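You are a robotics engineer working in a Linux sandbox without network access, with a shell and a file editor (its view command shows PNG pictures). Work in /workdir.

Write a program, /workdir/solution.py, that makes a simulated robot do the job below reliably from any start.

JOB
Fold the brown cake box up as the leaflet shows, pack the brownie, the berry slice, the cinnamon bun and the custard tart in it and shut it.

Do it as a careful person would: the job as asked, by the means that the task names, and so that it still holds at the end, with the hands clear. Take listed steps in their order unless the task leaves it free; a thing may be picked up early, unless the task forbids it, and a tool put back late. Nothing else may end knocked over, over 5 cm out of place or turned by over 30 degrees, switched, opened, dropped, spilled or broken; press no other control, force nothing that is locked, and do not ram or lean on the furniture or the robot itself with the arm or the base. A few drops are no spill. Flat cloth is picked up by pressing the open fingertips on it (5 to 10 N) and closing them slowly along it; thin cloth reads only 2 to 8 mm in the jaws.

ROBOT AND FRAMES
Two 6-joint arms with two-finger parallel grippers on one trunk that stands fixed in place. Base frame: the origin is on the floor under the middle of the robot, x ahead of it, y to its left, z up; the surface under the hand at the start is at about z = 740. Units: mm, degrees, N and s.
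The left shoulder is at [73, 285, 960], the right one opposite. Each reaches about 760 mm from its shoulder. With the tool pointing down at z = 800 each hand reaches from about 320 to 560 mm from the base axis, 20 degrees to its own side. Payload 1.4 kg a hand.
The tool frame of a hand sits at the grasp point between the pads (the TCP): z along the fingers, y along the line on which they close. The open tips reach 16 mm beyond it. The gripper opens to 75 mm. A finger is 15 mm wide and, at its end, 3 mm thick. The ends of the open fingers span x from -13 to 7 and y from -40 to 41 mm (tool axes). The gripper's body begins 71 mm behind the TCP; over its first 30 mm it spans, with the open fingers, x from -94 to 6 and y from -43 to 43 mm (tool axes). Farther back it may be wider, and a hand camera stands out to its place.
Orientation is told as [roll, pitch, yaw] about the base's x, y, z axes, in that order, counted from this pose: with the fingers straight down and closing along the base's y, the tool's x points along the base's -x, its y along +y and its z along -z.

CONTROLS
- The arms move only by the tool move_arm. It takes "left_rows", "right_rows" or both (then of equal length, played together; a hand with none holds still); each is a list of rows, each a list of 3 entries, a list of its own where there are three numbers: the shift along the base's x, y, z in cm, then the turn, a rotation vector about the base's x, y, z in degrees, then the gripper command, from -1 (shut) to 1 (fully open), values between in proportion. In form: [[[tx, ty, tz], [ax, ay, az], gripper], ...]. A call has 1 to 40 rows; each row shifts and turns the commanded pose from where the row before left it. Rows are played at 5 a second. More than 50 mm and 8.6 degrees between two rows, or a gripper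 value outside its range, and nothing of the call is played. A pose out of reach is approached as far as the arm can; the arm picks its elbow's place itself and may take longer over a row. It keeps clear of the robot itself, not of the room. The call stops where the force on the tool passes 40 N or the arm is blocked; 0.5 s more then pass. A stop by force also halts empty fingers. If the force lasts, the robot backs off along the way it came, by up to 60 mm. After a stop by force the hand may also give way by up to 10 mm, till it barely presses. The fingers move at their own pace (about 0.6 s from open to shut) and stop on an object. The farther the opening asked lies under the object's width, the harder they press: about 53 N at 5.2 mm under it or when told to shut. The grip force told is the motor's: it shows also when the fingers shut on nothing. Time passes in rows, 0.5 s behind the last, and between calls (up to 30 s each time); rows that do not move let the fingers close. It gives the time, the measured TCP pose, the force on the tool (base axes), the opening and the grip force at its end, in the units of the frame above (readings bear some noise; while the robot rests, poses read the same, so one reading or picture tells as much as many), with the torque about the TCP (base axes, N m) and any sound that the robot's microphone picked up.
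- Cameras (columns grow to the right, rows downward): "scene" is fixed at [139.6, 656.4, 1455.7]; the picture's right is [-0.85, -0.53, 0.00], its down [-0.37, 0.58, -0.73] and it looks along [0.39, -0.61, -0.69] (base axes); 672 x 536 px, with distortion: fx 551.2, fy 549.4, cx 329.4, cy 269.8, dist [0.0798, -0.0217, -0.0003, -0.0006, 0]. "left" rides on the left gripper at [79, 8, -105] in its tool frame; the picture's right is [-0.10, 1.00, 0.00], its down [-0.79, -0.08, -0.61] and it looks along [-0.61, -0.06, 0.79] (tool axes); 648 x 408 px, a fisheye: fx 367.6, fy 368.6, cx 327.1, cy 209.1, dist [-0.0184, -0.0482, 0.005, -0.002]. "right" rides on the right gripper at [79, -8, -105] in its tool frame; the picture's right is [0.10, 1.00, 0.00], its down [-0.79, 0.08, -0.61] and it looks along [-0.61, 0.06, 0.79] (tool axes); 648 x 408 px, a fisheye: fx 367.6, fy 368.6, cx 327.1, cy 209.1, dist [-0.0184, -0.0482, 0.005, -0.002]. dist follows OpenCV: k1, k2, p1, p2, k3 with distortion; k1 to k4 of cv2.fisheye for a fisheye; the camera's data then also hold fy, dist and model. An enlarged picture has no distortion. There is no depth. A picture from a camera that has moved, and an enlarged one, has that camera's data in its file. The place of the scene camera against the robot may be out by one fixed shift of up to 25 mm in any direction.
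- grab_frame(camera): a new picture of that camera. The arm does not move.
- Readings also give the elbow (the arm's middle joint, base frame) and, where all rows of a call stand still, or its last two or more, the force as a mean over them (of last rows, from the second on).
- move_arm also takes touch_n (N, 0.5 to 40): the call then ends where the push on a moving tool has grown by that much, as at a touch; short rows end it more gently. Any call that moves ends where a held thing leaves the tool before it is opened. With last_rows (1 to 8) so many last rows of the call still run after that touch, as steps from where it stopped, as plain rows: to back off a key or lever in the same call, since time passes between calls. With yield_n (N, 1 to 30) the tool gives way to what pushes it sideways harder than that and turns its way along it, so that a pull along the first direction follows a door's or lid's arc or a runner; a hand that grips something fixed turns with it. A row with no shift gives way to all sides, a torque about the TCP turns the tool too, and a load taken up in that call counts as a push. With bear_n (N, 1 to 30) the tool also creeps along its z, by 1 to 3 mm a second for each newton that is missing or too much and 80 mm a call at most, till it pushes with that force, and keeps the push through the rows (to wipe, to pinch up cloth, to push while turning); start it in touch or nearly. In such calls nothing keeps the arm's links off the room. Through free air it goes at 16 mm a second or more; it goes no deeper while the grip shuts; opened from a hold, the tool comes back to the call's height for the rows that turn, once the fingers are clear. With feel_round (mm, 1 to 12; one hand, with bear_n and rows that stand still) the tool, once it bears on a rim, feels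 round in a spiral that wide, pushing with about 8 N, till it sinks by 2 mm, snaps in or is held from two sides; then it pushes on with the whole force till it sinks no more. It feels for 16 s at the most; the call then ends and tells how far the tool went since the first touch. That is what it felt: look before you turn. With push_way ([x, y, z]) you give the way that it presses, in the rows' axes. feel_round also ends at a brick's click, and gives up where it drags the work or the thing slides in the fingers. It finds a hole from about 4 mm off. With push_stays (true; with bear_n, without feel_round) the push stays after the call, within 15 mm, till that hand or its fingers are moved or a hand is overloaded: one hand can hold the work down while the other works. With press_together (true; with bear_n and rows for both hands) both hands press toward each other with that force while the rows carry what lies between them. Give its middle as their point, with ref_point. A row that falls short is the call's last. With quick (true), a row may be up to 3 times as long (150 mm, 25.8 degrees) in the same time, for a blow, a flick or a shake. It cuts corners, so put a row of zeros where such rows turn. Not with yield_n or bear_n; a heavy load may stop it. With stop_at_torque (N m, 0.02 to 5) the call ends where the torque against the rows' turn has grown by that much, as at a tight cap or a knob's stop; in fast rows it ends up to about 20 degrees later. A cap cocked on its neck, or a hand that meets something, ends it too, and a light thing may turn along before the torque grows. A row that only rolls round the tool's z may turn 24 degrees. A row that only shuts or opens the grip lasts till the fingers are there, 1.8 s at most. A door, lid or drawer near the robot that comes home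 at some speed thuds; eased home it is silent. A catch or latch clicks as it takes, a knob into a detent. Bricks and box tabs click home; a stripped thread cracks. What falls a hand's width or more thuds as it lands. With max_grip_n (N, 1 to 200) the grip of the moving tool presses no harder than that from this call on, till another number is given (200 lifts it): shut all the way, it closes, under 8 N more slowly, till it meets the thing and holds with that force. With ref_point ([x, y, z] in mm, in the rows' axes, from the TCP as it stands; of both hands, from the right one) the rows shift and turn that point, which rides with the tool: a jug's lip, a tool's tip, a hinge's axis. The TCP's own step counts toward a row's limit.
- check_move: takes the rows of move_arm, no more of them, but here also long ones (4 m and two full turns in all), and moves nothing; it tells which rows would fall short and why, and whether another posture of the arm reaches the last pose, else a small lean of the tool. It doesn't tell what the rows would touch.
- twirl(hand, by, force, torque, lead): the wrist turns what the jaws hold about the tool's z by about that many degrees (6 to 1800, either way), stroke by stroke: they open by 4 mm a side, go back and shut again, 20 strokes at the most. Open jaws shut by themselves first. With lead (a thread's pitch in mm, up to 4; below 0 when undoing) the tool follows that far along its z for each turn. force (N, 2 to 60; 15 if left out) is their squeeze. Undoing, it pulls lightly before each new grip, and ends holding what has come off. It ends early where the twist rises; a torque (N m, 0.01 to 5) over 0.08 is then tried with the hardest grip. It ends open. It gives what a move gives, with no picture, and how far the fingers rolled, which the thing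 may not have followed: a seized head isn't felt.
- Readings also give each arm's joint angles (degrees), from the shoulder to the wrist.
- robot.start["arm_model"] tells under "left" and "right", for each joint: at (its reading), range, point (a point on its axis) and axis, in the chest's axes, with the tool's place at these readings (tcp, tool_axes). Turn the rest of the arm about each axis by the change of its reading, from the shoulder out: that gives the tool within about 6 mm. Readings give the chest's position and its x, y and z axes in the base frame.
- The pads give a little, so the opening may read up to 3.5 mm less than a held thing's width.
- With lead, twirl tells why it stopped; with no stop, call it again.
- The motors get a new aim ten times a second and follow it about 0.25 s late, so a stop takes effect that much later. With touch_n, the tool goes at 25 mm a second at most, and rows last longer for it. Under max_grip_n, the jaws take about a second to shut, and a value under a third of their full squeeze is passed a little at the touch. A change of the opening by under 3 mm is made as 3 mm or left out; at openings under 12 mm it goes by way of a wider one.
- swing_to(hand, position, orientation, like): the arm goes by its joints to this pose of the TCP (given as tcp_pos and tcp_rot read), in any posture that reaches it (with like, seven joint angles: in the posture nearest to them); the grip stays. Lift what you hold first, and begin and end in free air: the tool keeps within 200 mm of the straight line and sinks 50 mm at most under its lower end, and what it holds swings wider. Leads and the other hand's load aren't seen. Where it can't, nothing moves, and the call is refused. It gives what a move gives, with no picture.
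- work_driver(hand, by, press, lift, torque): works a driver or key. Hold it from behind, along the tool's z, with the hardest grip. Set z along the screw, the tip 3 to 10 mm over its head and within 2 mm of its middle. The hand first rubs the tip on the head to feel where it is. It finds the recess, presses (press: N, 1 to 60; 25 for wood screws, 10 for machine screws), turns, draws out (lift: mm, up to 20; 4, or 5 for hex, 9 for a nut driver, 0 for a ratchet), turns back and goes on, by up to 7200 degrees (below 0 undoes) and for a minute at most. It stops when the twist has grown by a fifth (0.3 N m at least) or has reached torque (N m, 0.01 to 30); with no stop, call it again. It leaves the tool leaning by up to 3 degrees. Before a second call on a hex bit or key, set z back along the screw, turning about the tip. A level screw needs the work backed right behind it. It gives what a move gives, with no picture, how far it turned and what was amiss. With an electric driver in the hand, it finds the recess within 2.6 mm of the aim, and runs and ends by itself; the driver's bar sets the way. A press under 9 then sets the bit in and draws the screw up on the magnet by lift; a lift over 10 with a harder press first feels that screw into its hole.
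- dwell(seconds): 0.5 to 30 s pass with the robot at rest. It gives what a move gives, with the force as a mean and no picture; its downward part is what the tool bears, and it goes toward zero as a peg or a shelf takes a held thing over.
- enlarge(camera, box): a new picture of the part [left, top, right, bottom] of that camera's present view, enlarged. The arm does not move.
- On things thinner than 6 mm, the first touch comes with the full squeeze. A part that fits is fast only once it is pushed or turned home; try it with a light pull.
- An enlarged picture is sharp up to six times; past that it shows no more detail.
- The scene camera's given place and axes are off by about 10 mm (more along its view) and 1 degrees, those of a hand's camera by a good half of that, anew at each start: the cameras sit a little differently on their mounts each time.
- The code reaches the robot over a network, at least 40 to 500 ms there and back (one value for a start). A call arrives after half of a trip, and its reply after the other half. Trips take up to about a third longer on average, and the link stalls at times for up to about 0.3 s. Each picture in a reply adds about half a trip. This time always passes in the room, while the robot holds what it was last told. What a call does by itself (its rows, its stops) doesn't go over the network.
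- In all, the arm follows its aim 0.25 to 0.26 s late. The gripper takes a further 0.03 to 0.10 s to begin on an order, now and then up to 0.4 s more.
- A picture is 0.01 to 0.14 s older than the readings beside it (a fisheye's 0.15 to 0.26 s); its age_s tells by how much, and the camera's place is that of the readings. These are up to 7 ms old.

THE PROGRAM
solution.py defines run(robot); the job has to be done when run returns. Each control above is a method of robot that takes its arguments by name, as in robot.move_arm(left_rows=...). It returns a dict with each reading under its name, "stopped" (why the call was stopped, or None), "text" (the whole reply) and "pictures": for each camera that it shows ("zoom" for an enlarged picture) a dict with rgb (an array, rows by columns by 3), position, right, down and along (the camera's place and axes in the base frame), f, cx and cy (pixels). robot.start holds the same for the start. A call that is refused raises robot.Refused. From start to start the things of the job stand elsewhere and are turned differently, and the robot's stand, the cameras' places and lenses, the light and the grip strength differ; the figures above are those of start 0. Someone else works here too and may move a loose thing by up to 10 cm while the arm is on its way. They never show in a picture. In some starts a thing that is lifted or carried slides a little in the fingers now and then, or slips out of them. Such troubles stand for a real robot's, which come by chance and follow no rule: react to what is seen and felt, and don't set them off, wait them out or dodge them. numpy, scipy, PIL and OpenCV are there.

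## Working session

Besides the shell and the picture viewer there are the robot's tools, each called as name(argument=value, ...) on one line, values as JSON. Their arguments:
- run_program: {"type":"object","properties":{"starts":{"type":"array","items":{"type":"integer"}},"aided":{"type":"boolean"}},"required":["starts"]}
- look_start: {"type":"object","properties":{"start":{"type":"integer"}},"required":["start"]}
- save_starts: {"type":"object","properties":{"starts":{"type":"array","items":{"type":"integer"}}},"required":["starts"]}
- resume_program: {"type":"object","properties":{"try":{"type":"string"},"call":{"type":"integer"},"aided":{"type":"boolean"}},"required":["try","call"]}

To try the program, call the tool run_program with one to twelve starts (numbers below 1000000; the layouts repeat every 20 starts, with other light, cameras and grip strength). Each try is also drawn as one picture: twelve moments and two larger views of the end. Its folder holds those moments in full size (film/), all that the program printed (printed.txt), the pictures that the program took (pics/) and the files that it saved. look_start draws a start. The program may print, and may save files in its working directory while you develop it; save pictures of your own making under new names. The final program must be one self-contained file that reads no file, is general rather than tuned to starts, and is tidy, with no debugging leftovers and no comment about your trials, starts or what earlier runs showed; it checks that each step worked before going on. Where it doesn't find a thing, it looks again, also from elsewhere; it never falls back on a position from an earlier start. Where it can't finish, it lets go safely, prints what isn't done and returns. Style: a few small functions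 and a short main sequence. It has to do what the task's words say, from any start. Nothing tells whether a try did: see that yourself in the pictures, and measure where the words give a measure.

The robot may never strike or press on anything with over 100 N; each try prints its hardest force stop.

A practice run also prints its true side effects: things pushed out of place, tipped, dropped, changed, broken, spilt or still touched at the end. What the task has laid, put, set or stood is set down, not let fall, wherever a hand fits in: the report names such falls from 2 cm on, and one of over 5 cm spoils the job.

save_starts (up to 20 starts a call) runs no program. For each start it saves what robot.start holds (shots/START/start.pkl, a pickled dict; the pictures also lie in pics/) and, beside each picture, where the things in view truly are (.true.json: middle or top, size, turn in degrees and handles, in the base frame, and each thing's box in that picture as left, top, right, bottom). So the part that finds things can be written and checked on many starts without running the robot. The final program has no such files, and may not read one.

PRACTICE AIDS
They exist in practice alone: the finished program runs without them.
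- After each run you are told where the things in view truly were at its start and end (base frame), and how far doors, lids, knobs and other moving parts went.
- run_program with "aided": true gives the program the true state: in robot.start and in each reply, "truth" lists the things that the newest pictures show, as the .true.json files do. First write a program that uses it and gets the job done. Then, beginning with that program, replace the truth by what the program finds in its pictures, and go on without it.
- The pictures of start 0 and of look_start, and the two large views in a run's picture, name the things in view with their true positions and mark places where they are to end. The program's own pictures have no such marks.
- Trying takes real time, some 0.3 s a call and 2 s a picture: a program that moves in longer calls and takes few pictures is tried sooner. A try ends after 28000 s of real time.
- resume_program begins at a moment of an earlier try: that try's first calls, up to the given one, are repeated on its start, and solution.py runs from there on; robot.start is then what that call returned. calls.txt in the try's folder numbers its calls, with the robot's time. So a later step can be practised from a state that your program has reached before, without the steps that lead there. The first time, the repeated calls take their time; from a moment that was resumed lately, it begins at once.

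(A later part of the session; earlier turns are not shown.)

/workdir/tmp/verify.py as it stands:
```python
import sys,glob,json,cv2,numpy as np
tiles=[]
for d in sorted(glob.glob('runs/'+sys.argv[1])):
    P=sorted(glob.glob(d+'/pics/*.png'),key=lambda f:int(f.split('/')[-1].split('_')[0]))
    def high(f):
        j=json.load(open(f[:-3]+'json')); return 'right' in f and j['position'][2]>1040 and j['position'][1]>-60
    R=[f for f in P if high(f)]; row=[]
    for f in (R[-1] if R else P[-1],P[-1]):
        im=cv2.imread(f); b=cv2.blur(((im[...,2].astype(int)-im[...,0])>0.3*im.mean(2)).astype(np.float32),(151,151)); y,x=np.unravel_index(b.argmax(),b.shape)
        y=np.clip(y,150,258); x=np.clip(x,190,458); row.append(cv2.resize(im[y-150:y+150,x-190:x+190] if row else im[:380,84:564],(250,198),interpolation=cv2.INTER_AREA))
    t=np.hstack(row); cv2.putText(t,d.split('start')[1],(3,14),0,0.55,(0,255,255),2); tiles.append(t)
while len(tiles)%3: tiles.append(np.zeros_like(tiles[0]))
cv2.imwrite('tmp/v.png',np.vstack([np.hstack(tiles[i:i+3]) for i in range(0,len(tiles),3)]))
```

run_program(starts=[380,381,382,383,384,385,386,387,388,389])

```text
start 380: the program ran to its end; ended at 1372 s after 652 calls; force stops 0; side effects: none; picture: runs/124_start380/film.png
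truly, at the start (base frame, mm): brown cake box middle [326.0, 50.0, 741.0], turned -36.0 degrees; brownie middle [448.0, -179.0, 759.0], turned -60.0 degrees; brown cake box inside top [327.0, 51.0, 743.0], turned -36.0 degrees; berry slice middle [490.0, -258.0, 759.0], turned -66.0 degrees; cinnamon bun middle [365.0, -223.0, 761.0], turned -43.0 degrees; custard tart middle [407.0, -300.0, 759.0], turned -63.0 degrees; brown cake box front wall middle [258.0, -46.0, 741.0], turned to -0.0 degrees (shut 90.0, open 0.0); serving slate middle [428.0, -240.0, 744.0], turned -63.0 degrees; brown cake box wall top middle [241.0, -69.0, 741.0], turned to -0.0 degrees (shut 90.0, open 0.0); brown cake box left front ear middle [167.0, 20.0, 741.0], turned to -0.0 degrees (shut 90.0, open 0.0); brown cake box left side middle [235.0, 115.0, 741.0], turned to 0.0 degrees (shut 90.0, open 0.0); brown cake box inner wall middle [224.0, -92.0, 741.0], turned to 0.0 degrees (shut 90.0, open 0.0); brown cake box right front ear middle [349.0, -111.0, 741.0], turned to -0.0 degrees (shut 90.0, open 0.0); brown cake box right side middle [417.0, -16.0, 741.0], turned to 0.0 degrees (shut 90.0, open 0.0); brown cake box back wall middle [395.0, 145.0, 741.0], turned to -0.0 degrees (shut 90.0, open 0.0); brown cake box left back ear middle [304.0, 210.0, 741.0], turned to 0.0 degrees (shut 90.0, open 0.0)
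truly, at the end (base frame, mm): serving slate middle [428.0, -240.0, 744.0], turned -63.0 degrees; brown cake box left back ear middle [353.0, 206.0, 767.0], turned to 89.6 degrees (shut 90.0, open 0.0)
truly, parts that move: brown cake box front wall turns from 90 (shut) to 0 (open) degrees: -0 at the start, -0 to 90.7 on the way, 89.5 at the end; brown cake box wall top turns from 90 (shut) to 0 (open) degrees: -0 at the start, -0 to 98.2 on the way, 84.8 at the end; brown cake box left front ear turns from 90 (shut) to 0 (open) degrees: -0 at the start, -0 to 164.7 on the way, 89.6 at the end; brown cake box left side turns from 90 (shut) to 0 (open) degrees: 0 at the start, 0 to 132.6 on the way, 89.6 at the end; brown cake box inner wall turns from 90 (shut) to 0 (open) degrees: 0 at the start, 0 to 108.6 on the way, 94.3 at the end; brown cake box right front ear turns from 90 (shut) to 0 (open) degrees: -0 at the start, -23.2 to 161.5 on the way, 89.6 at the end; brown cake box right side turns from 90 (shut) to 0 (open) degrees: 0 at the start, 0 to 148.5 on the way, 89.6 at the end; brown cake box back wall turns from 90 (shut) to 0 (open) degrees: -0 at the start, -2 to 90.6 on the way, 87.7 at the end
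The box is folded, packed and shut.

start 381: the program ran to its end; ended at 1379 s after 684 calls; force stops 1, the hardest at 42 N; side effects: none; picture: runs/124_start381/film.png
truly, at the start (base frame, mm): brown cake box middle [342.0, 42.0, 741.0], turned 4.0 degrees; brownie middle [450.0, -200.0, 759.0], turned 31.0 degrees; brown cake box inside top [342.0, 44.0, 743.0], turned 4.0 degrees; berry slice middle [529.0, -158.0, 759.0], turned 25.0 degrees; cinnamon bun middle [495.0, -283.0, 761.0], turned 48.0 degrees; custard tart middle [572.0, -240.0, 759.0], turned 28.0 degrees; brown cake box left side middle [230.0, 34.0, 741.0], turned to -0.0 degrees (shut 90.0, open 0.0); brown cake box left back ear middle [222.0, 151.0, 741.0], turned to 0.0 degrees (shut 90.0, open 0.0); brown cake box left front ear middle [239.0, -83.0, 741.0], turned to -0.0 degrees (shut 90.0, open 0.0); brown cake box back wall middle [334.0, 159.0, 741.0], turned to -0.0 degrees (shut 90.0, open 0.0); brown cake box front wall middle [351.0, -75.0, 741.0], turned to -0.0 degrees (shut 90.0, open 0.0); brown cake box wall top middle [353.0, -104.0, 741.0], turned to -0.0 degrees (shut 90.0, open 0.0); brown cake box right side middle [454.0, 50.0, 741.0], turned to 0.0 degrees (shut 90.0, open 0.0); brown cake box inner wall middle [355.0, -132.0, 741.0], turned to 0.0 degrees (shut 90.0, open 0.0); brown cake box right back ear middle [445.0, 167.0, 741.0], turned to 0.0 degrees (shut 90.0, open 0.0); brown cake box right front ear middle [463.0, -67.0, 741.0], turned to -0.0 degrees (shut 90.0, open 0.0)
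truly, at the end (base frame, mm): 
truly, parts that move: brown cake box left side turns from 90 (shut) to 0 (open) degrees: -0 at the start, -0 to 134.1 on the way, 89.7 at the end; brown cake box left back ear turns from 90 (shut) to 0 (open) degrees: 0 at the start, 0 to 165.9 on the way, 89.5 at the end; brown cake box left front ear turns from 90 (shut) to 0 (open) degrees: -0 at the start, -0.1 to 162.9 on the way, 89.6 at the end; brown cake box back wall turns from 90 (shut) to 0 (open) degrees: -0 at the start, -2 to 90.5 on the way, 87.7 at the end; brown cake box front wall turns from 90 (shut) to 0 (open) degrees: -0 at the start, -0 to 90.7 on the way, 89.5 at the end; brown cake box wall top turns from 90 (shut) to 0 (open) degrees: -0 at the start, -0 to 98.2 on the way, 82.9 at the end; brown cake box right side turns from 90 (shut) to 0 (open) degrees: 0 at the start, 0 to 149 on the way, 89.6 at the end; brown cake box inner wall turns from 90 (shut) to 0 (open) degrees: 0 at the start, 0 to 109.6 on the way, 96.2 at the end
Another try to raise the left side wall: the left hand ran into something.
The box is folded, packed and shut.

start 382: the program ran to its end; ended at 1192 s after 598 calls; force stops 0; side effects: none; picture: runs/124_start382/film.png
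truly, at the start (base frame, mm): brown cake box middle [469.0, 113.0, 741.0], turned 15.0 degrees; brownie middle [667.0, -244.0, 759.0], turned 168.0 degrees; brown cake box inside top [469.0, 115.0, 743.0], turned 15.0 degrees; berry slice middle [581.0, -223.0, 759.0], turned 162.0 degrees; cinnamon bun middle [690.0, -153.0, 761.0], turned -175.0 degrees; custard tart middle [604.0, -133.0, 759.0], turned 165.0 degrees; brown cake box left side middle [361.0, 84.0, 741.0], turned to 0.0 degrees (shut 90.0, open 0.0); brown cake box left back ear middle [331.0, 196.0, 741.0], turned to 0.0 degrees (shut 90.0, open 0.0); brown cake box left front ear middle [392.0, -30.0, 741.0], turned to -0.0 degrees (shut 90.0, open 0.0); brown cake box back wall middle [439.0, 226.0, 741.0], turned to -0.0 degrees (shut 90.0, open 0.0); brown cake box front wall middle [500.0, 0.0, 741.0], turned to -0.0 degrees (shut 90.0, open 0.0); brown cake box left lid wing middle [310.0, 311.0, 741.0], turned to 0.0 degrees (shut 90.0, open 0.0); brown cake box wall top middle [508.0, -28.0, 741.0], turned to -0.0 degrees (shut 90.0, open 0.0); brown cake box inner wall middle [515.0, -55.0, 741.0], turned to 0.0 degrees (shut 90.0, open 0.0); brown cake box lid middle [409.0, 334.0, 741.0], turned to 0.0 degrees (shut 90.0, open 0.0); brown cake box right side middle [578.0, 143.0, 741.0], turned to 0.0 degrees (shut 90.0, open 0.0)
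truly, at the end (base frame, mm): brown cake box left back ear middle [368.0, 193.0, 767.0], turned to 89.5 degrees (shut 90.0, open 0.0)
truly, parts that move: brown cake box left side turns from 90 (shut) to 0 (open) degrees: 0 at the start, 0 to 134.5 on the way, 89.6 at the end; brown cake box left back ear turns from 90 (shut) to 0 (open) degrees: 0 at the start, -0.5 to 166.1 on the way, 89.5 at the end; brown cake box left front ear turns from 90 (shut) to 0 (open) degrees: -0 at the start, -0.6 to 163.3 on the way, 89.6 at the end; brown cake box back wall turns from 90 (shut) to 0 (open) degrees: -0 at the start, -2 to 90.5 on the way, 87.7 at the end; brown cake box front wall turns from 90 (shut) to 0 (open) degrees: -0 at the start, -0 to 90.7 on the way, 89.5 at the end; brown cake box left lid wing turns from 90 (shut) to 0 (open) degrees: 0 at the start, 0 to 172 on the way, 96.2 at the end; brown cake box wall top turns from 90 (shut) to 0 (open) degrees: -0 at the start, -0 to 97.6 on the way, 85.5 at the end; brown cake box inner wall turns from 90 (shut) to 0 (open) degrees: 0 at the start, 0 to 110 on the way, 93.6 at the end
Another try to pack a cake: the berry slice is not where it was.
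The box is folded, packed and shut.

start 383: the program ran to its end; ended at 1361 s after 618 calls; force stops 1, the hardest at 40 N; side effects: cinnamon bun broken; picture: runs/124_start383/film.png
truly, at the start (base frame, mm): brown cake box middle [283.0, -35.0, 741.0], turned -13.0 degrees; brownie middle [447.0, -247.0, 759.0], turned -48.0 degrees; brown cake box inside top [284.0, -34.0, 743.0], turned -13.0 degrees; berry slice middle [503.0, -316.0, 759.0], turned -54.0 degrees; cinnamon bun middle [374.0, -307.0, 761.0], turned -31.0 degrees; custard tart middle [430.0, -374.0, 759.0], turned -51.0 degrees; brown cake box left side middle [174.0, -11.0, 741.0], turned to 0.0 degrees (shut 90.0, open 0.0); brown cake box back wall middle [309.0, 79.0, 741.0], turned to -0.0 degrees (shut 90.0, open 0.0); brown cake box right side middle [393.0, -60.0, 741.0], turned to 0.0 degrees (shut 90.0, open 0.0); brown cake box front wall middle [258.0, -150.0, 741.0], turned to -0.0 degrees (shut 90.0, open 0.0); brown cake box wall top middle [251.0, -178.0, 741.0], turned to -0.0 degrees (shut 90.0, open 0.0); brown cake box left back ear middle [200.0, 103.0, 741.0], turned to 0.0 degrees (shut 90.0, open 0.0); brown cake box left front ear middle [148.0, -125.0, 741.0], turned to -0.0 degrees (shut 90.0, open 0.0); brown cake box right back ear middle [418.0, 54.0, 741.0], turned to 0.0 degrees (shut 90.0, open 0.0); serving slate middle [439.0, -311.0, 744.0], turned -51.0 degrees; brown cake box right front ear middle [367.0, -174.0, 741.0], turned to -0.0 degrees (shut 90.0, open 0.0)
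truly, at the end (base frame, mm): brown cake box middle [386.0, 90.0, 741.0], turned -26.0 degrees; brown cake box inside top [387.0, 91.0, 743.0], turned -26.0 degrees; serving slate middle [439.0, -311.0, 744.0], turned -51.0 degrees; brown cake box left back ear middle [373.0, 195.0, 767.0], turned to 89.5 degrees (shut 90.0, open 0.0)
truly, parts that move: brown cake box left side turns from 90 (shut) to 0 (open) degrees: 0 at the start, 0 to 129.7 on the way, 89.6 at the end; brown cake box back wall turns from 90 (shut) to 0 (open) degrees: -0 at the start, -1.4 to 90.5 on the way, 87.7 at the end; brown cake box right side turns from 90 (shut) to 0 (open) degrees: 0 at the start, 0 to 149.5 on the way, 89.6 at the end; brown cake box front wall turns from 90 (shut) to 0 (open) degrees: -0 at the start, -0 to 90.7 on the way, 89.5 at the end; brown cake box wall top turns from 90 (shut) to 0 (open) degrees: -0 at the start, -0 to 98.1 on the way, 85.7 at the end; brown cake box left back ear turns from 90 (shut) to 0 (open) degrees: 0 at the start, 0 to 163.2 on the way, 89.5 at the end; brown cake box left front ear turns from 90 (shut) to 0 (open) degrees: -0 at the start, -0 to 163.7 on the way, 89.6 at the end; brown cake box right back ear turns from 90 (shut) to 0 (open) degrees: 0 at the start, -25.7 to 161.5 on the way, 89.5 at the end
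Another try to raise the right side wall: the left hand ran into something.
The box is folded, packed and shut.

start 384: the program ran to its end; ended at 1412 s after 712 calls; force stops 2, the hardest at 40 N; side effects: none; picture: runs/124_start384/film.png
truly, at the start (base frame, mm): brown cake box middle [300.0, 149.0, 741.0], turned 22.0 degrees; brownie middle [419.0, -92.0, 759.0], turned -3.0 degrees; brown cake box inside top [299.0, 151.0, 743.0], turned 22.0 degrees; berry slice middle [508.0, -101.0, 759.0], turned -9.0 degrees; cinnamon bun middle [410.0, -186.0, 761.0], turned 14.0 degrees; custard tart middle [498.0, -193.0, 759.0], turned -6.0 degrees; brown cake box right side middle [404.0, 191.0, 741.0], turned to 0.0 degrees (shut 90.0, open 0.0); brown cake box front wall middle [344.0, 40.0, 741.0], turned to -0.0 degrees (shut 90.0, open 0.0); brown cake box right front ear middle [448.0, 81.0, 741.0], turned to -0.0 degrees (shut 90.0, open 0.0); brown cake box back wall middle [257.0, 258.0, 741.0], turned to -0.0 degrees (shut 90.0, open 0.0); brown cake box right back ear middle [361.0, 299.0, 741.0], turned to 0.0 degrees (shut 90.0, open 0.0); brown cake box wall top middle [354.0, 13.0, 741.0], turned to -0.0 degrees (shut 90.0, open 0.0); brown cake box left side middle [196.0, 107.0, 741.0], turned to 0.0 degrees (shut 90.0, open 0.0); brown cake box inner wall middle [365.0, -13.0, 741.0], turned to -0.0 degrees (shut 90.0, open 0.0); brown cake box left front ear middle [240.0, -2.0, 741.0], turned to -0.0 degrees (shut 90.0, open 0.0); brown cake box left back ear middle [153.0, 216.0, 741.0], turned to 0.0 degrees (shut 90.0, open 0.0)
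truly, at the end (base frame, mm): brown cake box middle [361.0, 114.0, 741.0], turned 6.0 degrees; brown cake box back wall middle [352.0, 207.0, 767.0], turned to 87.7 degrees (shut 90.0, open 0.0)
truly, parts that move: brown cake box right side turns from 90 (shut) to 0 (open) degrees: 0 at the start, 0 to 148.6 on the way, 89.6 at the end; brown cake box front wall turns from 90 (shut) to 0 (open) degrees: -0 at the start, -0 to 90.7 on the way, 89.5 at the end; brown cake box right front ear turns from 90 (shut) to 0 (open) degrees: -0 at the start, -23.6 to 162.4 on the way, 89.6 at the end; brown cake box back wall turns from 90 (shut) to 0 (open) degrees: -0 at the start, -1.1 to 90.5 on the way, 87.7 at the end; brown cake box right back ear turns from 90 (shut) to 0 (open) degrees: 0 at the start, -23.6 to 162.5 on the way, 89.6 at the end; brown cake box wall top turns from 90 (shut) to 0 (open) degrees: -0 at the start, -0 to 97.5 on the way, 84.7 at the end; brown cake box left side turns from 90 (shut) to 0 (open) degrees: 0 at the start, 0 to 134.5 on the way, 89.6 at the end; brown cake box inner wall turns from 90 (shut) to 0 (open) degrees: -0 at the start, -0 to 109.1 on the way, 94.4 at the end
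Another try to raise the right side wall: the left hand ran into something.
Another try to raise the left side wall: the left hand ran into something.
The box is folded, packed and shut.

start 385: the program ran to its end; ended at 1504 s after 650 calls; force stops 1, the hardest at 40 N; side effects: none; picture: runs/124_start385/film.png
truly, at the start (base frame, mm): brown cake box middle [423.0, 241.0, 741.0], turned 2.0 degrees; brownie middle [516.0, -66.0, 759.0], turned -34.0 degrees; brown cake box inside top [423.0, 242.0, 743.0], turned 2.0 degrees; berry slice middle [587.0, -119.0, 759.0], turned -40.0 degrees; cinnamon bun middle [459.0, -141.0, 761.0], turned -17.0 degrees; custard tart middle [531.0, -193.0, 759.0], turned -37.0 degrees; brown cake box left front ear middle [315.0, 120.0, 741.0], turned to -0.0 degrees (shut 90.0, open 0.0); brown cake box front wall middle [426.0, 123.0, 741.0], turned to -0.0 degrees (shut 90.0, open 0.0); brown cake box left side middle [311.0, 237.0, 741.0], turned to 0.0 degrees (shut 90.0, open 0.0); brown cake box wall top middle [427.0, 94.0, 741.0], turned to -0.0 degrees (shut 90.0, open 0.0); brown cake box inner wall middle [428.0, 66.0, 741.0], turned to 0.0 degrees (shut 90.0, open 0.0); brown cake box right front ear middle [538.0, 126.0, 741.0], turned to -0.0 degrees (shut 90.0, open 0.0); brown cake box left back ear middle [308.0, 354.0, 741.0], turned to 0.0 degrees (shut 90.0, open 0.0); brown cake box right side middle [535.0, 244.0, 741.0], turned to 0.0 degrees (shut 90.0, open 0.0); brown cake box back wall middle [420.0, 358.0, 741.0], turned to -0.0 degrees (shut 90.0, open 0.0); brown cake box right back ear middle [532.0, 360.0, 741.0], turned to 0.0 degrees (shut 90.0, open 0.0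)
truly, at the end (base frame, mm): 
truly, parts that move: brown cake box left front ear turns from 90 (shut) to 0 (open) degrees: -0 at the start, -0 to 164.1 on the way, 89.6 at the end; brown cake box front wall turns from 90 (shut) to 0 (open) degrees: -0 at the start, -0 to 90.7 on the way, 89.5 at the end; brown cake box left side turns from 90 (shut) to 0 (open) degrees: 0 at the start, -0.1 to 128.2 on the way, 89.9 at the end; brown cake box wall top turns from 90 (shut) to 0 (open) degrees: -0 at the start, -0 to 98.3 on the way, 84.5 at the end; brown cake box inner wall turns from 90 (shut) to 0 (open) degrees: 0 at the start, 0 to 108.4 on the way, 94.7 at the end; brown cake box right front ear turns from 90 (shut) to 0 (open) degrees: -0 at the start, -25.1 to 162.3 on the way, 89.6 at the end; brown cake box left back ear turns from 90 (shut) to 0 (open) degrees: 0 at the start, 0 to 163.9 on the way, 89.5 at the end; brown cake box right side turns from 90 (shut) to 0 (open) degrees: 0 at the start, 0 to 149.2 on the way, 89.6 at the end
Another try to raise the right side wall: the left hand ran into something.
The box is folded, packed and shut.

start 386: the program ran to its end; ended at 1406 s after 643 calls; force stops 0; side effects: none; picture: runs/124_start386/film.png
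truly, at the start (base frame, mm): brown cake box middle [374.0, 293.0, 741.0], turned -22.0 degrees; brownie middle [354.0, -113.0, 759.0], turned 72.0 degrees; brown cake box inside top [375.0, 295.0, 743.0], turned -22.0 degrees; berry slice middle [384.0, -29.0, 759.0], turned 66.0 degrees; cinnamon bun middle [442.0, -145.0, 761.0], turned 89.0 degrees; custard tart middle [471.0, -63.0, 759.0], turned 69.0 degrees; brown cake box front wall middle [330.0, 185.0, 741.0], turned to -0.0 degrees (shut 90.0, open 0.0); brown cake box wall top middle [319.0, 158.0, 741.0], turned to -0.0 degrees (shut 90.0, open 0.0); brown cake box inner wall middle [309.0, 132.0, 741.0], turned to 0.0 degrees (shut 90.0, open 0.0); brown cake box right front ear middle [434.0, 142.0, 741.0], turned to -0.0 degrees (shut 90.0, open 0.0); brown cake box left front ear middle [226.0, 227.0, 741.0], turned to -0.0 degrees (shut 90.0, open 0.0); brown cake box right side middle [478.0, 251.0, 741.0], turned to 0.0 degrees (shut 90.0, open 0.0); brown cake box left side middle [270.0, 336.0, 741.0], turned to 0.0 degrees (shut 90.0, open 0.0); brown cake box back wall middle [419.0, 402.0, 741.0], turned to -0.0 degrees (shut 90.0, open 0.0); brown cake box right back ear middle [522.0, 359.0, 741.0], turned to 0.0 degrees (shut 90.0, open 0.0); brown cake box left back ear middle [315.0, 444.0, 741.0], turned to 0.0 degrees (shut 90.0, open 0.0)
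truly, at the end (base frame, mm): brown cake box left back ear middle [333.0, 241.0, 767.0], turned to 89.5 degrees (shut 90.0, open 0.0); brown cake box back wall middle [391.0, 250.0, 767.0], turned to 87.7 degrees (shut 90.0, open 0.0); brown cake box left lid wing middle [319.0, 155.0, 769.0], turned to 96.1 degrees (shut 90.0, open 0.0); brown cake box lid middle [398.0, 165.0, 789.0], turned to 94.5 degrees (shut 90.0, open 0.0)
truly, parts that move: brown cake box front wall turns from 90 (shut) to 0 (open) degrees: -0 at the start, -0 to 90.8 on the way, 89.5 at the end; brown cake box wall top turns from 90 (shut) to 0 (open) degrees: -0 at the start, -0 to 98.2 on the way, 83.3 at the end; brown cake box inner wall turns from 90 (shut) to 0 (open) degrees: 0 at the start, 0 to 109.1 on the way, 95.8 at the end; brown cake box right front ear turns from 90 (shut) to 0 (open) degrees: -0 at the start, -24.9 to 162.4 on the way, 89.6 at the end; brown cake box left front ear turns from 90 (shut) to 0 (open) degrees: -0 at the start, -0 to 163.8 on the way, 89.6 at the end; brown cake box right side turns from 90 (shut) to 0 (open) degrees: 0 at the start, 0 to 149.2 on the way, 89.6 at the end; brown cake box left side turns from 90 (shut) to 0 (open) degrees: 0 at the start, 0 to 131.8 on the way, 89.6 at the end; brown cake box back wall turns from 90 (shut) to 0 (open) degrees: -0 at the start, -0.9 to 90.5 on the way, 87.7 at the end
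The box is folded, packed and shut.

start 387: the program ran to its end; ended at 1285 s after 609 calls; force stops 0; side effects: none; picture: runs/124_start387/film.png
truly, at the start (base frame, mm): brown cake box middle [458.0, 45.0, 741.0], turned -2.0 degrees; brownie middle [534.0, -316.0, 759.0], turned -176.0 degrees; brown cake box inside top [458.0, 47.0, 743.0], turned -2.0 degrees; berry slice middle [445.0, -317.0, 759.0], turned 178.0 degrees; cinnamon bun middle [533.0, -222.0, 761.0], turned -159.0 degrees; custard tart middle [445.0, -224.0, 759.0], turned -179.0 degrees; brown cake box left side middle [346.0, 49.0, 741.0], turned to 0.0 degrees (shut 90.0, open 0.0); brown cake box left back ear middle [350.0, 165.0, 741.0], turned to 0.0 degrees (shut 90.0, open 0.0); brown cake box left front ear middle [343.0, -69.0, 741.0], turned to -0.0 degrees (shut 90.0, open 0.0); serving slate middle [489.0, -270.0, 744.0], turned -179.0 degrees; brown cake box back wall middle [462.0, 163.0, 741.0], turned to -0.0 degrees (shut 90.0, open 0.0); brown cake box front wall middle [455.0, -72.0, 741.0], turned to -0.0 degrees (shut 90.0, open 0.0); brown cake box inner wall middle [453.0, -129.0, 741.0], turned to 0.0 degrees (shut 90.0, open 0.0); brown cake box wall top middle [454.0, -101.0, 741.0], turned to -0.0 degrees (shut 90.0, open 0.0); brown cake box left lid wing middle [363.0, 281.0, 741.0], turned to 0.0 degrees (shut 90.0, open 0.0); brown cake box lid middle [465.0, 275.0, 741.0], turned to 0.0 degrees (shut 90.0, open 0.0)
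truly, at the end (base frame, mm): brown cake box left back ear middle [373.0, 200.0, 767.0], turned to 89.5 degrees (shut 90.0, open 0.0); serving slate middle [489.0, -270.0, 744.0], turned -179.0 degrees
truly, parts that move: brown cake box left side turns from 90 (shut) to 0 (open) degrees: 0 at the start, 0 to 130.8 on the way, 89.6 at the end; brown cake box left back ear turns from 90 (shut) to 0 (open) degrees: 0 at the start, 0 to 165.6 on the way, 89.5 at the end; brown cake box left front ear turns from 90 (shut) to 0 (open) degrees: -0 at the start, -0 to 165.9 on the way, 89.6 at the end; brown cake box back wall turns from 90 (shut) to 0 (open) degrees: -0 at the start, -2 to 90.5 on the way, 87.7 at the end; brown cake box front wall turns from 90 (shut) to 0 (open) degrees: -0 at the start, -0 to 90.7 on the way, 89.5 at the end; brown cake box inner wall turns from 90 (shut) to 0 (open) degrees: 0 at the start, 0 to 103.5 on the way, 95.7 at the end; brown cake box wall top turns from 90 (shut) to 0 (open) degrees: -0 at the start, -0 to 98 on the way, 83.5 at the end; brown cake box left lid wing turns from 90 (shut) to 0 (open) degrees: 0 at the start, 0 to 172 on the way, 95.2 at the end
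The box is folded, packed and shut.

start 388: the program ran to its end; ended at 1430 s after 646 calls; force stops 0; side effects: none; picture: runs/124_start388/film.png
truly, at the start (base frame, mm): brown cake box middle [421.0, 246.0, 741.0], turned -10.0 degrees; brownie middle [485.0, -137.0, 759.0], turned -7.0 degrees; brown cake box inside top [421.0, 247.0, 743.0], turned -10.0 degrees; berry slice middle [573.0, -152.0, 759.0], turned -13.0 degrees; cinnamon bun middle [469.0, -230.0, 761.0], turned 10.0 degrees; custard tart middle [556.0, -244.0, 759.0], turned -10.0 degrees; brown cake box left front ear middle [290.0, 150.0, 741.0], turned to -0.0 degrees (shut 90.0, open 0.0); brown cake box inner wall middle [389.0, 74.0, 741.0], turned to 0.0 degrees (shut 90.0, open 0.0); brown cake box wall top middle [394.0, 102.0, 741.0], turned to -0.0 degrees (shut 90.0, open 0.0); brown cake box front wall middle [400.0, 130.0, 741.0], turned to -0.0 degrees (shut 90.0, open 0.0); brown cake box left side middle [311.0, 266.0, 741.0], turned to 0.0 degrees (shut 90.0, open 0.0); brown cake box right front ear middle [510.0, 110.0, 741.0], turned to -0.0 degrees (shut 90.0, open 0.0); brown cake box right side middle [531.0, 225.0, 741.0], turned to 0.0 degrees (shut 90.0, open 0.0); brown cake box left back ear middle [332.0, 381.0, 741.0], turned to 0.0 degrees (shut 90.0, open 0.0); brown cake box back wall middle [442.0, 361.0, 741.0], turned to -0.0 degrees (shut 90.0, open 0.0); serving slate middle [521.0, -191.0, 744.0], turned -10.0 degrees
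truly, at the end (base frame, mm): brown cake box left back ear middle [364.0, 195.0, 767.0], turned to 89.5 degrees (shut 90.0, open 0.0)
truly, parts that move: brown cake box left front ear turns from 90 (shut) to 0 (open) degrees: -0 at the start, -0 to 163.3 on the way, 89.6 at the end; brown cake box inner wall turns from 90 (shut) to 0 (open) degrees: 0 at the start, 0 to 108.1 on the way, 95.7 at the end; brown cake box wall top turns from 90 (shut) to 0 (open) degrees: -0 at the start, -0 to 97.6 on the way, 83.5 at the end; brown cake box front wall turns from 90 (shut) to 0 (open) degrees: -0 at the start, -0 to 90.6 on the way, 89.5 at the end; brown cake box left side turns from 90 (shut) to 0 (open) degrees: 0 at the start, 0 to 130.2 on the way, 89.6 at the end; brown cake box right front ear turns from 90 (shut) to 0 (open) degrees: -0 at the start, -25.2 to 163.9 on the way, 89.6 at the end; brown cake box right side turns from 90 (shut) to 0 (open) degrees: 0 at the start, 0 to 149.1 on the way, 89.6 at the end; brown cake box left back ear turns from 90 (shut) to 0 (open) degrees: 0 at the start, 0 to 167 on the way, 89.5 at the end
The box is folded, packed and shut.

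start 389: the program ran to its end; ended at 1197 s after 600 calls; force stops 0; side effects: none; picture: runs/124_start389/film.png
truly, at the start (base frame, mm): brown cake box middle [364.0, 199.0, 741.0], turned 18.0 degrees; brownie middle [397.0, -235.0, 759.0], turned -59.0 degrees; brown cake box inside top [363.0, 201.0, 743.0], turned 18.0 degrees; berry slice middle [439.0, -313.0, 759.0], turned -65.0 degrees; cinnamon bun middle [314.0, -279.0, 761.0], turned -42.0 degrees; custard tart middle [356.0, -356.0, 759.0], turned -62.0 degrees; serving slate middle [377.0, -296.0, 744.0], turned -62.0 degrees; brown cake box left front ear middle [294.0, 53.0, 741.0], turned to -0.0 degrees (shut 90.0, open 0.0); brown cake box left side middle [257.0, 164.0, 741.0], turned to 0.0 degrees (shut 90.0, open 0.0); brown cake box front wall middle [400.0, 88.0, 741.0], turned to -0.0 degrees (shut 90.0, open 0.0); brown cake box wall top middle [409.0, 61.0, 741.0], turned to -0.0 degrees (shut 90.0, open 0.0); brown cake box inner wall middle [418.0, 34.0, 741.0], turned to 0.0 degrees (shut 90.0, open 0.0); brown cake box left back ear middle [221.0, 275.0, 741.0], turned to 0.0 degrees (shut 90.0, open 0.0); brown cake box back wall middle [327.0, 311.0, 741.0], turned to -0.0 degrees (shut 90.0, open 0.0); brown cake box right front ear middle [507.0, 123.0, 741.0], turned to -0.0 degrees (shut 90.0, open 0.0); brown cake box right side middle [470.0, 234.0, 741.0], turned to 0.0 degrees (shut 90.0, open 0.0)
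truly, at the end (base frame, mm): serving slate middle [377.0, -296.0, 744.0], turned -62.0 degrees; brown cake box left back ear middle [357.0, 185.0, 767.0], turned to 89.5 degrees (shut 90.0, open 0.0)
truly, parts that move: brown cake box left front ear turns from 90 (shut) to 0 (open) degrees: -0 at the start, -0 to 163.1 on the way, 89.6 at the end; brown cake box left side turns from 90 (shut) to 0 (open) degrees: 0 at the start, 0 to 131.7 on the way, 89.8 at the end; brown cake box front wall turns from 90 (shut) to 0 (open) degrees: -0 at the start, -0 to 90.8 on the way, 89.5 at the end; brown cake box wall top turns from 90 (shut) to 0 (open) degrees: -0 at the start, -0 to 98.1 on the way, 85.2 at the end; brown cake box inner wall turns from 90 (shut) to 0 (open) degrees: 0 at the start, 0 to 107.9 on the way, 94 at the end; brown cake box left back ear turns from 90 (shut) to 0 (open) degrees: 0 at the start, 0 to 163.9 on the way, 89.5 at the end; brown cake box back wall turns from 90 (shut) to 0 (open) degrees: -0 at the start, -1.3 to 90.5 on the way, 87.7 at the end; brown cake box right front ear turns from 90 (shut) to 0 (open) degrees: -0 at the start, -24.5 to 161.1 on the way, 89.6 at the end
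Another try to pack a cake: the cake is not in the hand.
The box is folded, packed and shut.
```

```bash
cd /workdir && cmp solution.py tmp/final_v8.py && echo same && python3 tmp/verify.py '124_*' && ls tmp/v.png && wc solution.py
```

```text
same
tmp/v.png
 1930 13006 96286 solution.py
```

```bash
cd /workdir && cat tmp/verify.py; cat tmp/tl.py; ls; ls runs 2>/dev/null | tail -12; ls tries 2>/dev/null | tail -12
```

```text
import sys,glob,json,cv2,numpy as np
tiles=[]
for d in sorted(glob.glob('runs/'+sys.argv[1])):
    P=sorted(glob.glob(d+'/pics/*.png'),key=lambda f:int(f.split('/')[-1].split('_')[0]))
    def high(f):
        j=json.load(open(f[:-3]+'json')); return 'right' in f and j['position'][2]>1040 and j['position'][1]>-60
    R=[f for f in P if high(f)]; row=[]
    for f in (R[-1] if R else P[-1],P[-1]):
        im=cv2.imread(f); b=cv2.blur(((im[...,2].astype(int)-im[...,0])>0.3*im.mean(2)).astype(np.float32),(151,151)); y,x=np.unravel_index(b.argmax(),b.shape)
        y=np.clip(y,150,258); x=np.clip(x,190,458); row.append(cv2.resize(im[y-150:y+150,x-190:x+190] if row else im[:380,84:564],(250,198),interpolation=cv2.INTER_AREA))
    t=np.hstack(row); cv2.putText(t,d.split('start')[1],(3,14),0,0.55,(0,255,255),2); tiles.append(t)
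while len(tiles)%3: tiles.append(np.zeros_like(tiles[0]))
cv2.imwrite('tmp/v.png',np.vstack([np.hstack(tiles[i:i+3]) for i in range(0,len(tiles),3)]))
import sys,glob
d='runs/'+sys.argv[1]
L=[l.split() for l in open(d+'/calls.txt')]
t=[float(l[1]) for l in L]; n=len(L)
P=sorted((f.split('/')[-1][:-4] for f in glob.glob(d+'/pics/*.png')),key=lambda f:int(f.split('_')[0]))
G=[i for i,l in enumerate(L) if l[3]=='grab_frame']; name=dict(zip(G[::-1],P[::-1]))
a,b=int(sys.argv[2]),int(sys.argv[3])
print(' '.join(('\n%s:%s'%(l[0],name.get(i)) if l[3]=='grab_frame' else '%.1f'%(t[i]-t[i-1])) for i,l in enumerate(L) if a<=i<b))
__pycache__
d2
d3
d3_old
dev
pics
runs
shots
solution.py
start0
tmp
123_start377
123_start378
124_start380
124_start381
124_start382
124_start383
124_start384
124_start385
124_start386
124_start387
124_start388
124_start389
```

View /workdir/tmp/v.png

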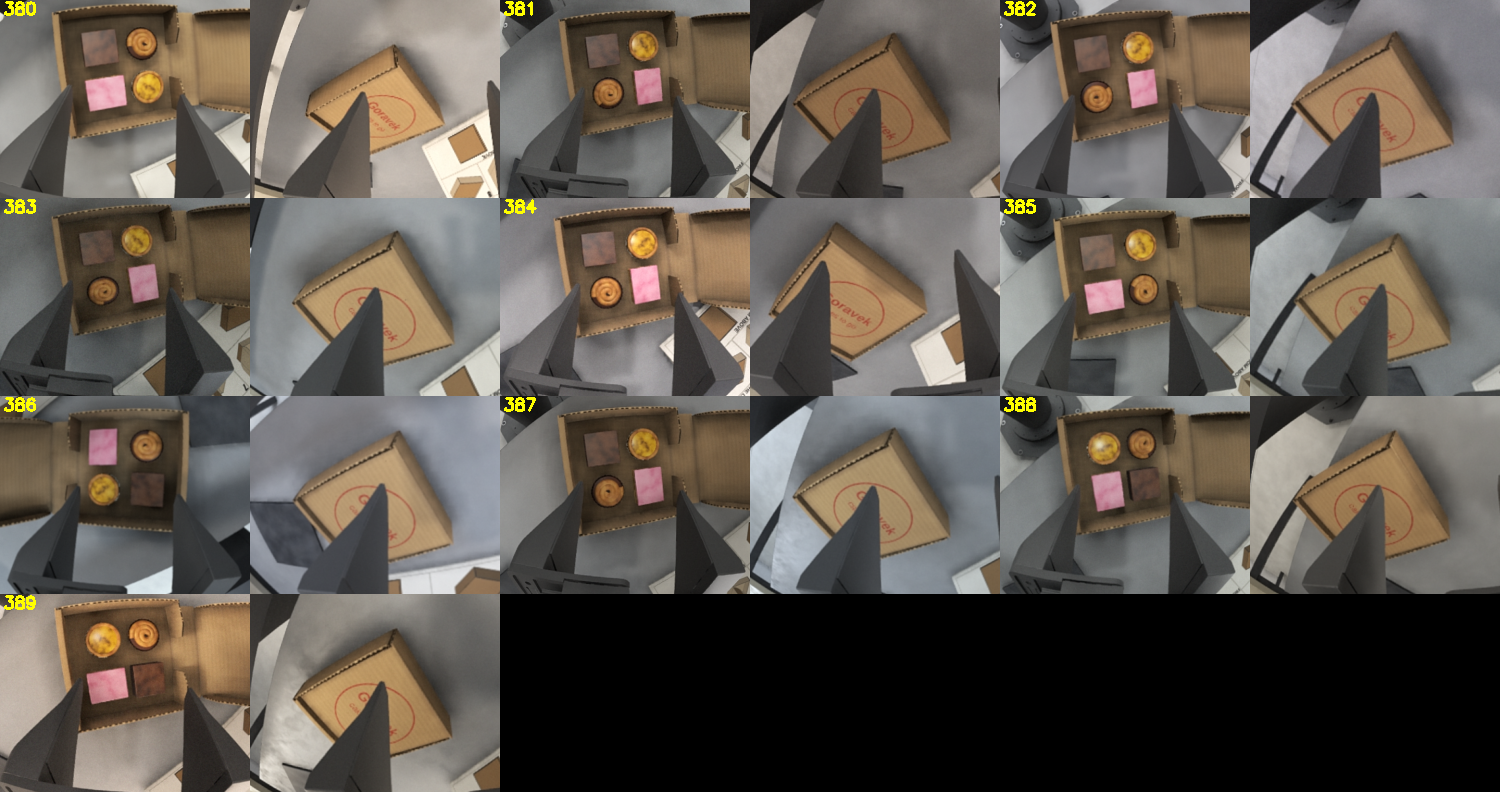

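```bash
cd /workdir && ls runs/124_start383 && cat runs/124_start383/printed.txt && cat d3/cakes.py
```

```text
calls.txt
film
film.png
pics
printed.txt
solution.py
Another try to raise the right side wall: the left hand ran into something.
The box is folded, packed and shut.


# ---------------------------------------------------------------- the cakes

CAKES = {'brownie': (52, 52), 'berry slice': (58, 46), 'cinnamon bun': (50,), 'custard tart': (54,)}
HUES = {'brownie': (0.57, 1), 'berry slice': (1, 99), 'cinnamon bun': (0.1, 0.57), 'custard tart': (0.1, 0.57)}
SLOTS = np.array([(-35, 36), (35, 36), (-35, -32), (35, -32)])
LEANS = (25, 30, 20, 35, 40, 44, 10, 0)
FOOT, CARRIED = TABLE + 7, TABLE + 63


def cake_colours(view):
    """At the height of the cakes' tops: the redness; a hue that glare does not change, 0 for grey; and what may be card."""
    (pic, camera), grid = view, GRID + 24 * Z
    red, green, blue = np.moveaxis(top_view([view], grid), 2, 0)
    hue = np.nan_to_num((red - green) / np.maximum(red - blue, 0.01)) * (red**2 - green**2 > 0.105 * np.minimum(red, 1)**2)
    hue[(sample(pic['grey'], project(pic, apply(inv(camera), grid))) > 243) & (blue > 0.8 * red)] = 1.4  # icing, in glare
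    return red, hue, (hue < 0.57) & (blue > 0.5 * red)


def cake_top(colours, name, near, box):
    """Where, about that point, the colours are those of a cake's top."""
    (red, hue, card), (low, high), off = colours, HUES[name], np.linalg.norm(GRID - near, axis=2)
    top = (hue > low) & (hue <= high) & (off < 30 + 10 * len(CAKES[name])) & (red > 0.6 * np.median(red[off < 15]))
    return grown(grown(top & ~(card & (np.abs(apply(inv(box), near)[:2]).max() < 125)), 1), -2)


def find_cakes(view, box, likely):
    """For each cake that a picture shows well: how steeply it is seen, its name, and the frame under it with x along its longer side."""
    red, hue, card = colours = cake_colours(view)
    yellow = grown(cv2.blur(((hue > 0.1) & (hue < 0.37) & ~card).astype(float), (13, 13)) > 0.25, 3)
    for (name, (low, high)), where in zip(HUES.items(), (likely, likely, likely & ~yellow, likely & yellow)):
        share = cv2.blur(((hue > low) & (hue <= high) & ~card).astype(float), (13, 13)) * where
        for patch in sorted(patches(share > 0.6), key=lambda patch: -share[patch].max())[:3]:
            near = GRID[patch & (share > share[patch].max() - 0.02)].mean(0)
            top, steep = cake_top(colours, name, near, box), unit(view[1][:3, 3] - near - 24 * Z)[2]
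            if steep > 0.7 and (top & where).sum() > top.sum() / 2 and np.isfinite(red[np.linalg.norm(GRID - near, axis=2) < 28]).all():
                frame, half = frame_round(GRID[patches(top)[0]])
                frame = at_height(frame, FOOT) @ pose(R=rot(Z, 90 * (half[1] > half[0])))
                sized = np.abs(np.sort(2 * half + 17 - 4 * len(CAKES[name])) - sorted(CAKES[name])).max() < 13
                if sized and (name != 'cinnamon bun' or cake_shift(view, name, frame) is not None):  # the bun has the card's hue
                    yield steep, name, frame
                    break


def cake_shift(view, name, cake):
    """How far a cake lies from this frame, told by the outline of its top, of a round one by the far half; None if it is not about there."""
    (pic, camera), half = view, np.array(CAKES[name]) / 2
    sight, n = unit((cake - camera)[:3, 3] + 22 * Z), np.array([rot(Z, a) @ X for a in range(5, 360, 10)])
    n = n[(n @ cake[:3, :3].T @ sight > -0.24) | (len(half) > 1)]
    P = n * (half if len(half) == 1 else (half / np.abs(n[:, :2])).min(1, keepdims=True)) + (17 if name == 'cinnamon bun' else 21) * Z
    shifts = (GRID[:37, :37] - GRID[18, 18]).reshape(-1, 3) / 2
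    inner, outer = (np.log(sample(pic['colour'], project(pic, apply(inv(camera), apply(cake, P + d * n) + shifts[:, None]))) + 10) for d in (-2.5, 2.5))
    score = np.minimum(np.abs(inner - outer).max(2) / 0.6 + 5 * np.ptp(inner - outer, axis=2), 1).mean(1) - (shifts @ sight / 80)**2
    if score.max() > np.clip(-1.35 * sight[2], 0.6, 0.85):
        return shifts[score > score.max() - 0.04].mean(0)


def overlook_tracks(middle, box, angles):
    """Looks down past the fingertips at a point of the table."""
    out = unit([middle[0] - 60, middle[1] + 300, 0])
    for tilt, far, turn in product((0, 12, 24), (350, 300), (-90, 90, -60, 60, -30, 30, 0)):
        way = unit(np.tan(np.radians(tilt)) * out - Z)
        eye = tool_pose([*middle, TABLE + 25] - far * way, way, rot(Z, turn) @ -out)
        yield (tilt, far, turn), [[(eye @ pose(TIP, rot(Y, 26)) @ pose([-79, 0, 105]), 75)]]


def seek_cakes(rig):
    """Looks into the box and at the slate, and then round about, till it has seen all four cakes."""
    box, slate, found, rig.cakes = rig.belief.box()[:2, 3], rig.slate[:2, 3], [], {}
    likely = (np.linalg.norm(GRID[:, :, None, :2] - [box, slate], axis=3).min(2) < 230) & (GRID[..., 0] > rig.table_edge + 20)
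    for middle in (box, slate, (box + slate) / 2, box - [40, 30], *(slate + way for way in ([0, -110], [110, 0], [-110, 0], [0, 110])), box + [60, -120]):
        tracks = partial(overlook_tracks, middle)
        room, key, _ = roomiest(choices(rig, 'right', tracks), other_arm(rig, 'right'))
        if room > 6:
            go_to(rig, 'right', tracks, key)
            rig.look('right', spans=(0, 130) if middle is box else (0,))
            found += find_cakes(rig.view, rig.belief.box(), likely)
            rig.cakes = {name: frame for _, name, frame in sorted(found, key=lambda cake: cake[0])}
            noted_cakes([rig.view], None, rig.cakes)  # DEBUG
        apart = all(np.linalg.norm((A - B)[:3, 3]) > 40 for A, B in combinations(rig.cakes.values(), 2))
        if apart and len(rig.cakes) == len(CAKES) and (middle is not box or not loose_cakes(rig)):
            rig.food = cake_solids(rig, CAKES)
            return
    raise Trouble('a cake is not found')


def cake_solids(rig, names):
    return [block([-27, -27, 0], [27, 27, 27], rig.cakes[name]) for name in names]


def slot_offsets(rig, name):
    """How far a cake lies from each of the four places in the box."""
    return np.abs(apply(inv(rig.belief.box()), rig.cakes[name][:3, 3])[:2] - SLOTS).max(1)


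def loose_cakes(rig):
    return [name for name in CAKES if slot_offsets(rig, name).min() > 13]


def cake_grasp(lean):
    return back(tool_pose(16 * Z, rot(Y, -lean) @ -Z, -X), -8)


def slot_frame(box, slot):
    return box @ pose([*slot, CARD + 2], rot(Z, 90))


def put_tracks(slot, leans, box, angles):
    for lean in leans:
        put = slot_frame(box, slot)
        yield lean, [[(T @ cake_grasp(lean), 0) for T in (at_height(put, CARRIED), put)]]


def packing_room(rig, box):
    return min(room_for(rig, 'right', [partial(put_tracks, slot, (25, 30) if slot[1] > 0 else (40,))], (), box) for slot in SLOTS)


def pack_tracks(name, cake, slot, box, angles):
    """Takes a cake, carries it low and level, or else tipping it a little, and sets it down at that place in the box."""
    size, put = CAKES[name], slot_frame(box, slot)
    for tip, lean, turn in product((0, 12), LEANS, (0, 180, 90, 270) if len(size) > 1 else range(0, 360, 30)):
        take, grasps = cake @ pose(R=rot(Z, turn)), [cake_grasp(a) for a in np.linspace(lean - tip, lean, 9)]
        way, T = [(B @ grasp, 0) for B, grasp in zip(between(at_height(take, CARRIED), at_height(put, CARRIED), 9), grasps)], take @ grasps[0]
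        yield (lean, turn, tip), ([(above(back(T, 60), 25), 75), (above(T, 35), 75), (T, 75)], way, [(put @ grasps[-1], 0)])


def reach_cake(rig, name, tracks, key):
    """Comes to a cake, with a last look from just over it. Gives the rest of the track."""
    cake, state = rig.cakes[name], (rig.belief.box(), rig.belief.angles())
    go_to(rig, 'right', partial(tracks, cake), key)
    follow(rig, 'right', dict(tracks(cake, *state))[key][0][1:2], step=15, wait=2)
    pic, camera = rig.picture('right')
    shift, across = cake_shift((pic, camera(rig.belief.mean)), name, cake), rig.tool('right')[:3, 1]
    noted_cakes([(pic, camera(rig.belief.mean))], None, {name: cake}); print('  %s off' % name, None if shift is None else shift[:2] @ (cake[:3, :3] @ rot(Z, key[1]))[:2, :2], key)  # DEBUG
    if shift is None or np.linalg.norm(shift) > 22 or abs(shift @ across) > 13:
        raise Trouble(f'the {name} is not where it was')
    come, *rest = dict(tracks(pose((shift + shift @ across * across) / 2) @ cake, *state))[key]
    rig.settle('right', come[1][0], 1.2)
    follow(rig, 'right', come[2:], step=8)
    if rig.push('right')[2] < -8:
        raise Trouble('a finger has come down on something')
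    rig.settle('right', come[2][0], 1.5)
    return rest


def squeeze(rig, opening):
    """Leaves the fingers at this opening; gives their force, as the middle one of three readings."""
    forces = []
    for _ in range(3):
        rig.grip('right', opening)
        forces.append(rig.last['right_gripper_force'])
    return np.median(forces)


def hold_gently(rig):
    """Shuts the fingers softly on a cake and halts them there. A slack hold is taken anew, as tightening it would dent the cake."""
    for force in (1.3, 1.4, 1.6, 1.8, 2):
        rig.grip('right', 0, max_grip_n=force, wait=15)
        tell(rig, 'right', 'grip')  # DEBUG
        if rig.width('right') < 30:
            break
        if squeeze(rig, rig.width('right') - 0.3) > 1.2:
            return
        rig.grip('right', min(75, rig.width('right') + 13.5), wait=4)
    raise Trouble('the fingers get no hold on the cake')


def move_cake(rig, way, put):
    """Lifts the cake that the fingers hold, carries it along these poses and sets it down."""
    opening = rig.opening['right']
    for poses, pace, within in ((way[:1], 10, np.inf), (way[1:], 25, 1.2), ([above(put, 9)], 8, 1.5)):
        if rig.last['right_gripper_force'] < 0.5 and squeeze(rig, opening) < 0.25:
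            raise Trouble('the cake is not in the hand')
        follow(rig, 'right', [(T, opening) for T in poses], step=pace, turn=5)
        rig.settle('right', poses[-1], within)
    rig.play({'right': [(above(rig.command['right'], -7), opening)]}, step=3)
    tell(rig, 'right', 'put')  # DEBUG
    rig.grip('right', opening + 13, wait=5)
    follow(rig, 'right', [(way[-1], opening + 13)], step=10)


def pack_cake(rig):
    """Packs the loose cake that is easiest to bring to the next free place."""
    loose, plans = loose_cakes(rig), []
    for name in [name for name in loose if slot_offsets(rig, name).min() < 45] or loose:
        free = np.all([slot_offsets(rig, other) > 54 for other in CAKES if other != name], axis=0)
        rig.food = cake_solids(rig, set(loose) - {name})
        for slot in SLOTS[free][:1]:
            room, key, _ = roomiest(choices(rig, 'right', partial(pack_tracks, name, rig.cakes[name], slot)), other_arm(rig, 'right'), 15)
            plans.append((room, name, key, slot))
    name, key, slot = needs_room(max(plans, key=lambda plan: plan[0], default=[-np.inf]))
    on_slate = np.abs(apply(inv(rig.slate), rig.cakes[name][:3, 3])[:2]).max() < 95
    way, [(put, _)] = reach_cake(rig, name, lambda cake, *state: pack_tracks(name, cake, slot, *state), key)
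    way, taken = [T for T, _ in way], rig.tool('right')
    hold_gently(rig)
    try:
        move_cake(rig, way, put if on_slate else above(put, 7))
    except Trouble:
        move_cake(rig, way[:1] * 2, taken)  # a cake that is still in the hand goes back to its place
        raise


def pack_cakes(rig):
    for _ in range(14):
        try:
            if 'right' in rig.busy or packing_room(rig, rig.belief.box()) < 0:
                shift_box(rig, (370, 80, -25), partial(packing_room, rig))
            seek_cakes(rig)
            if not loose_cakes(rig):
                in_box(); print('    seen:', *[apply(inv(rig.belief.box()), c[:3, 3])[:2].round() for c in rig.cakes.values()])  # DEBUG
                return
            pack_cake(rig)
        except Trouble as trouble:
            print(f'Another try to pack a cake: {trouble}.')
            let_go(rig)
    raise Trouble('could not pack the cakes')
```

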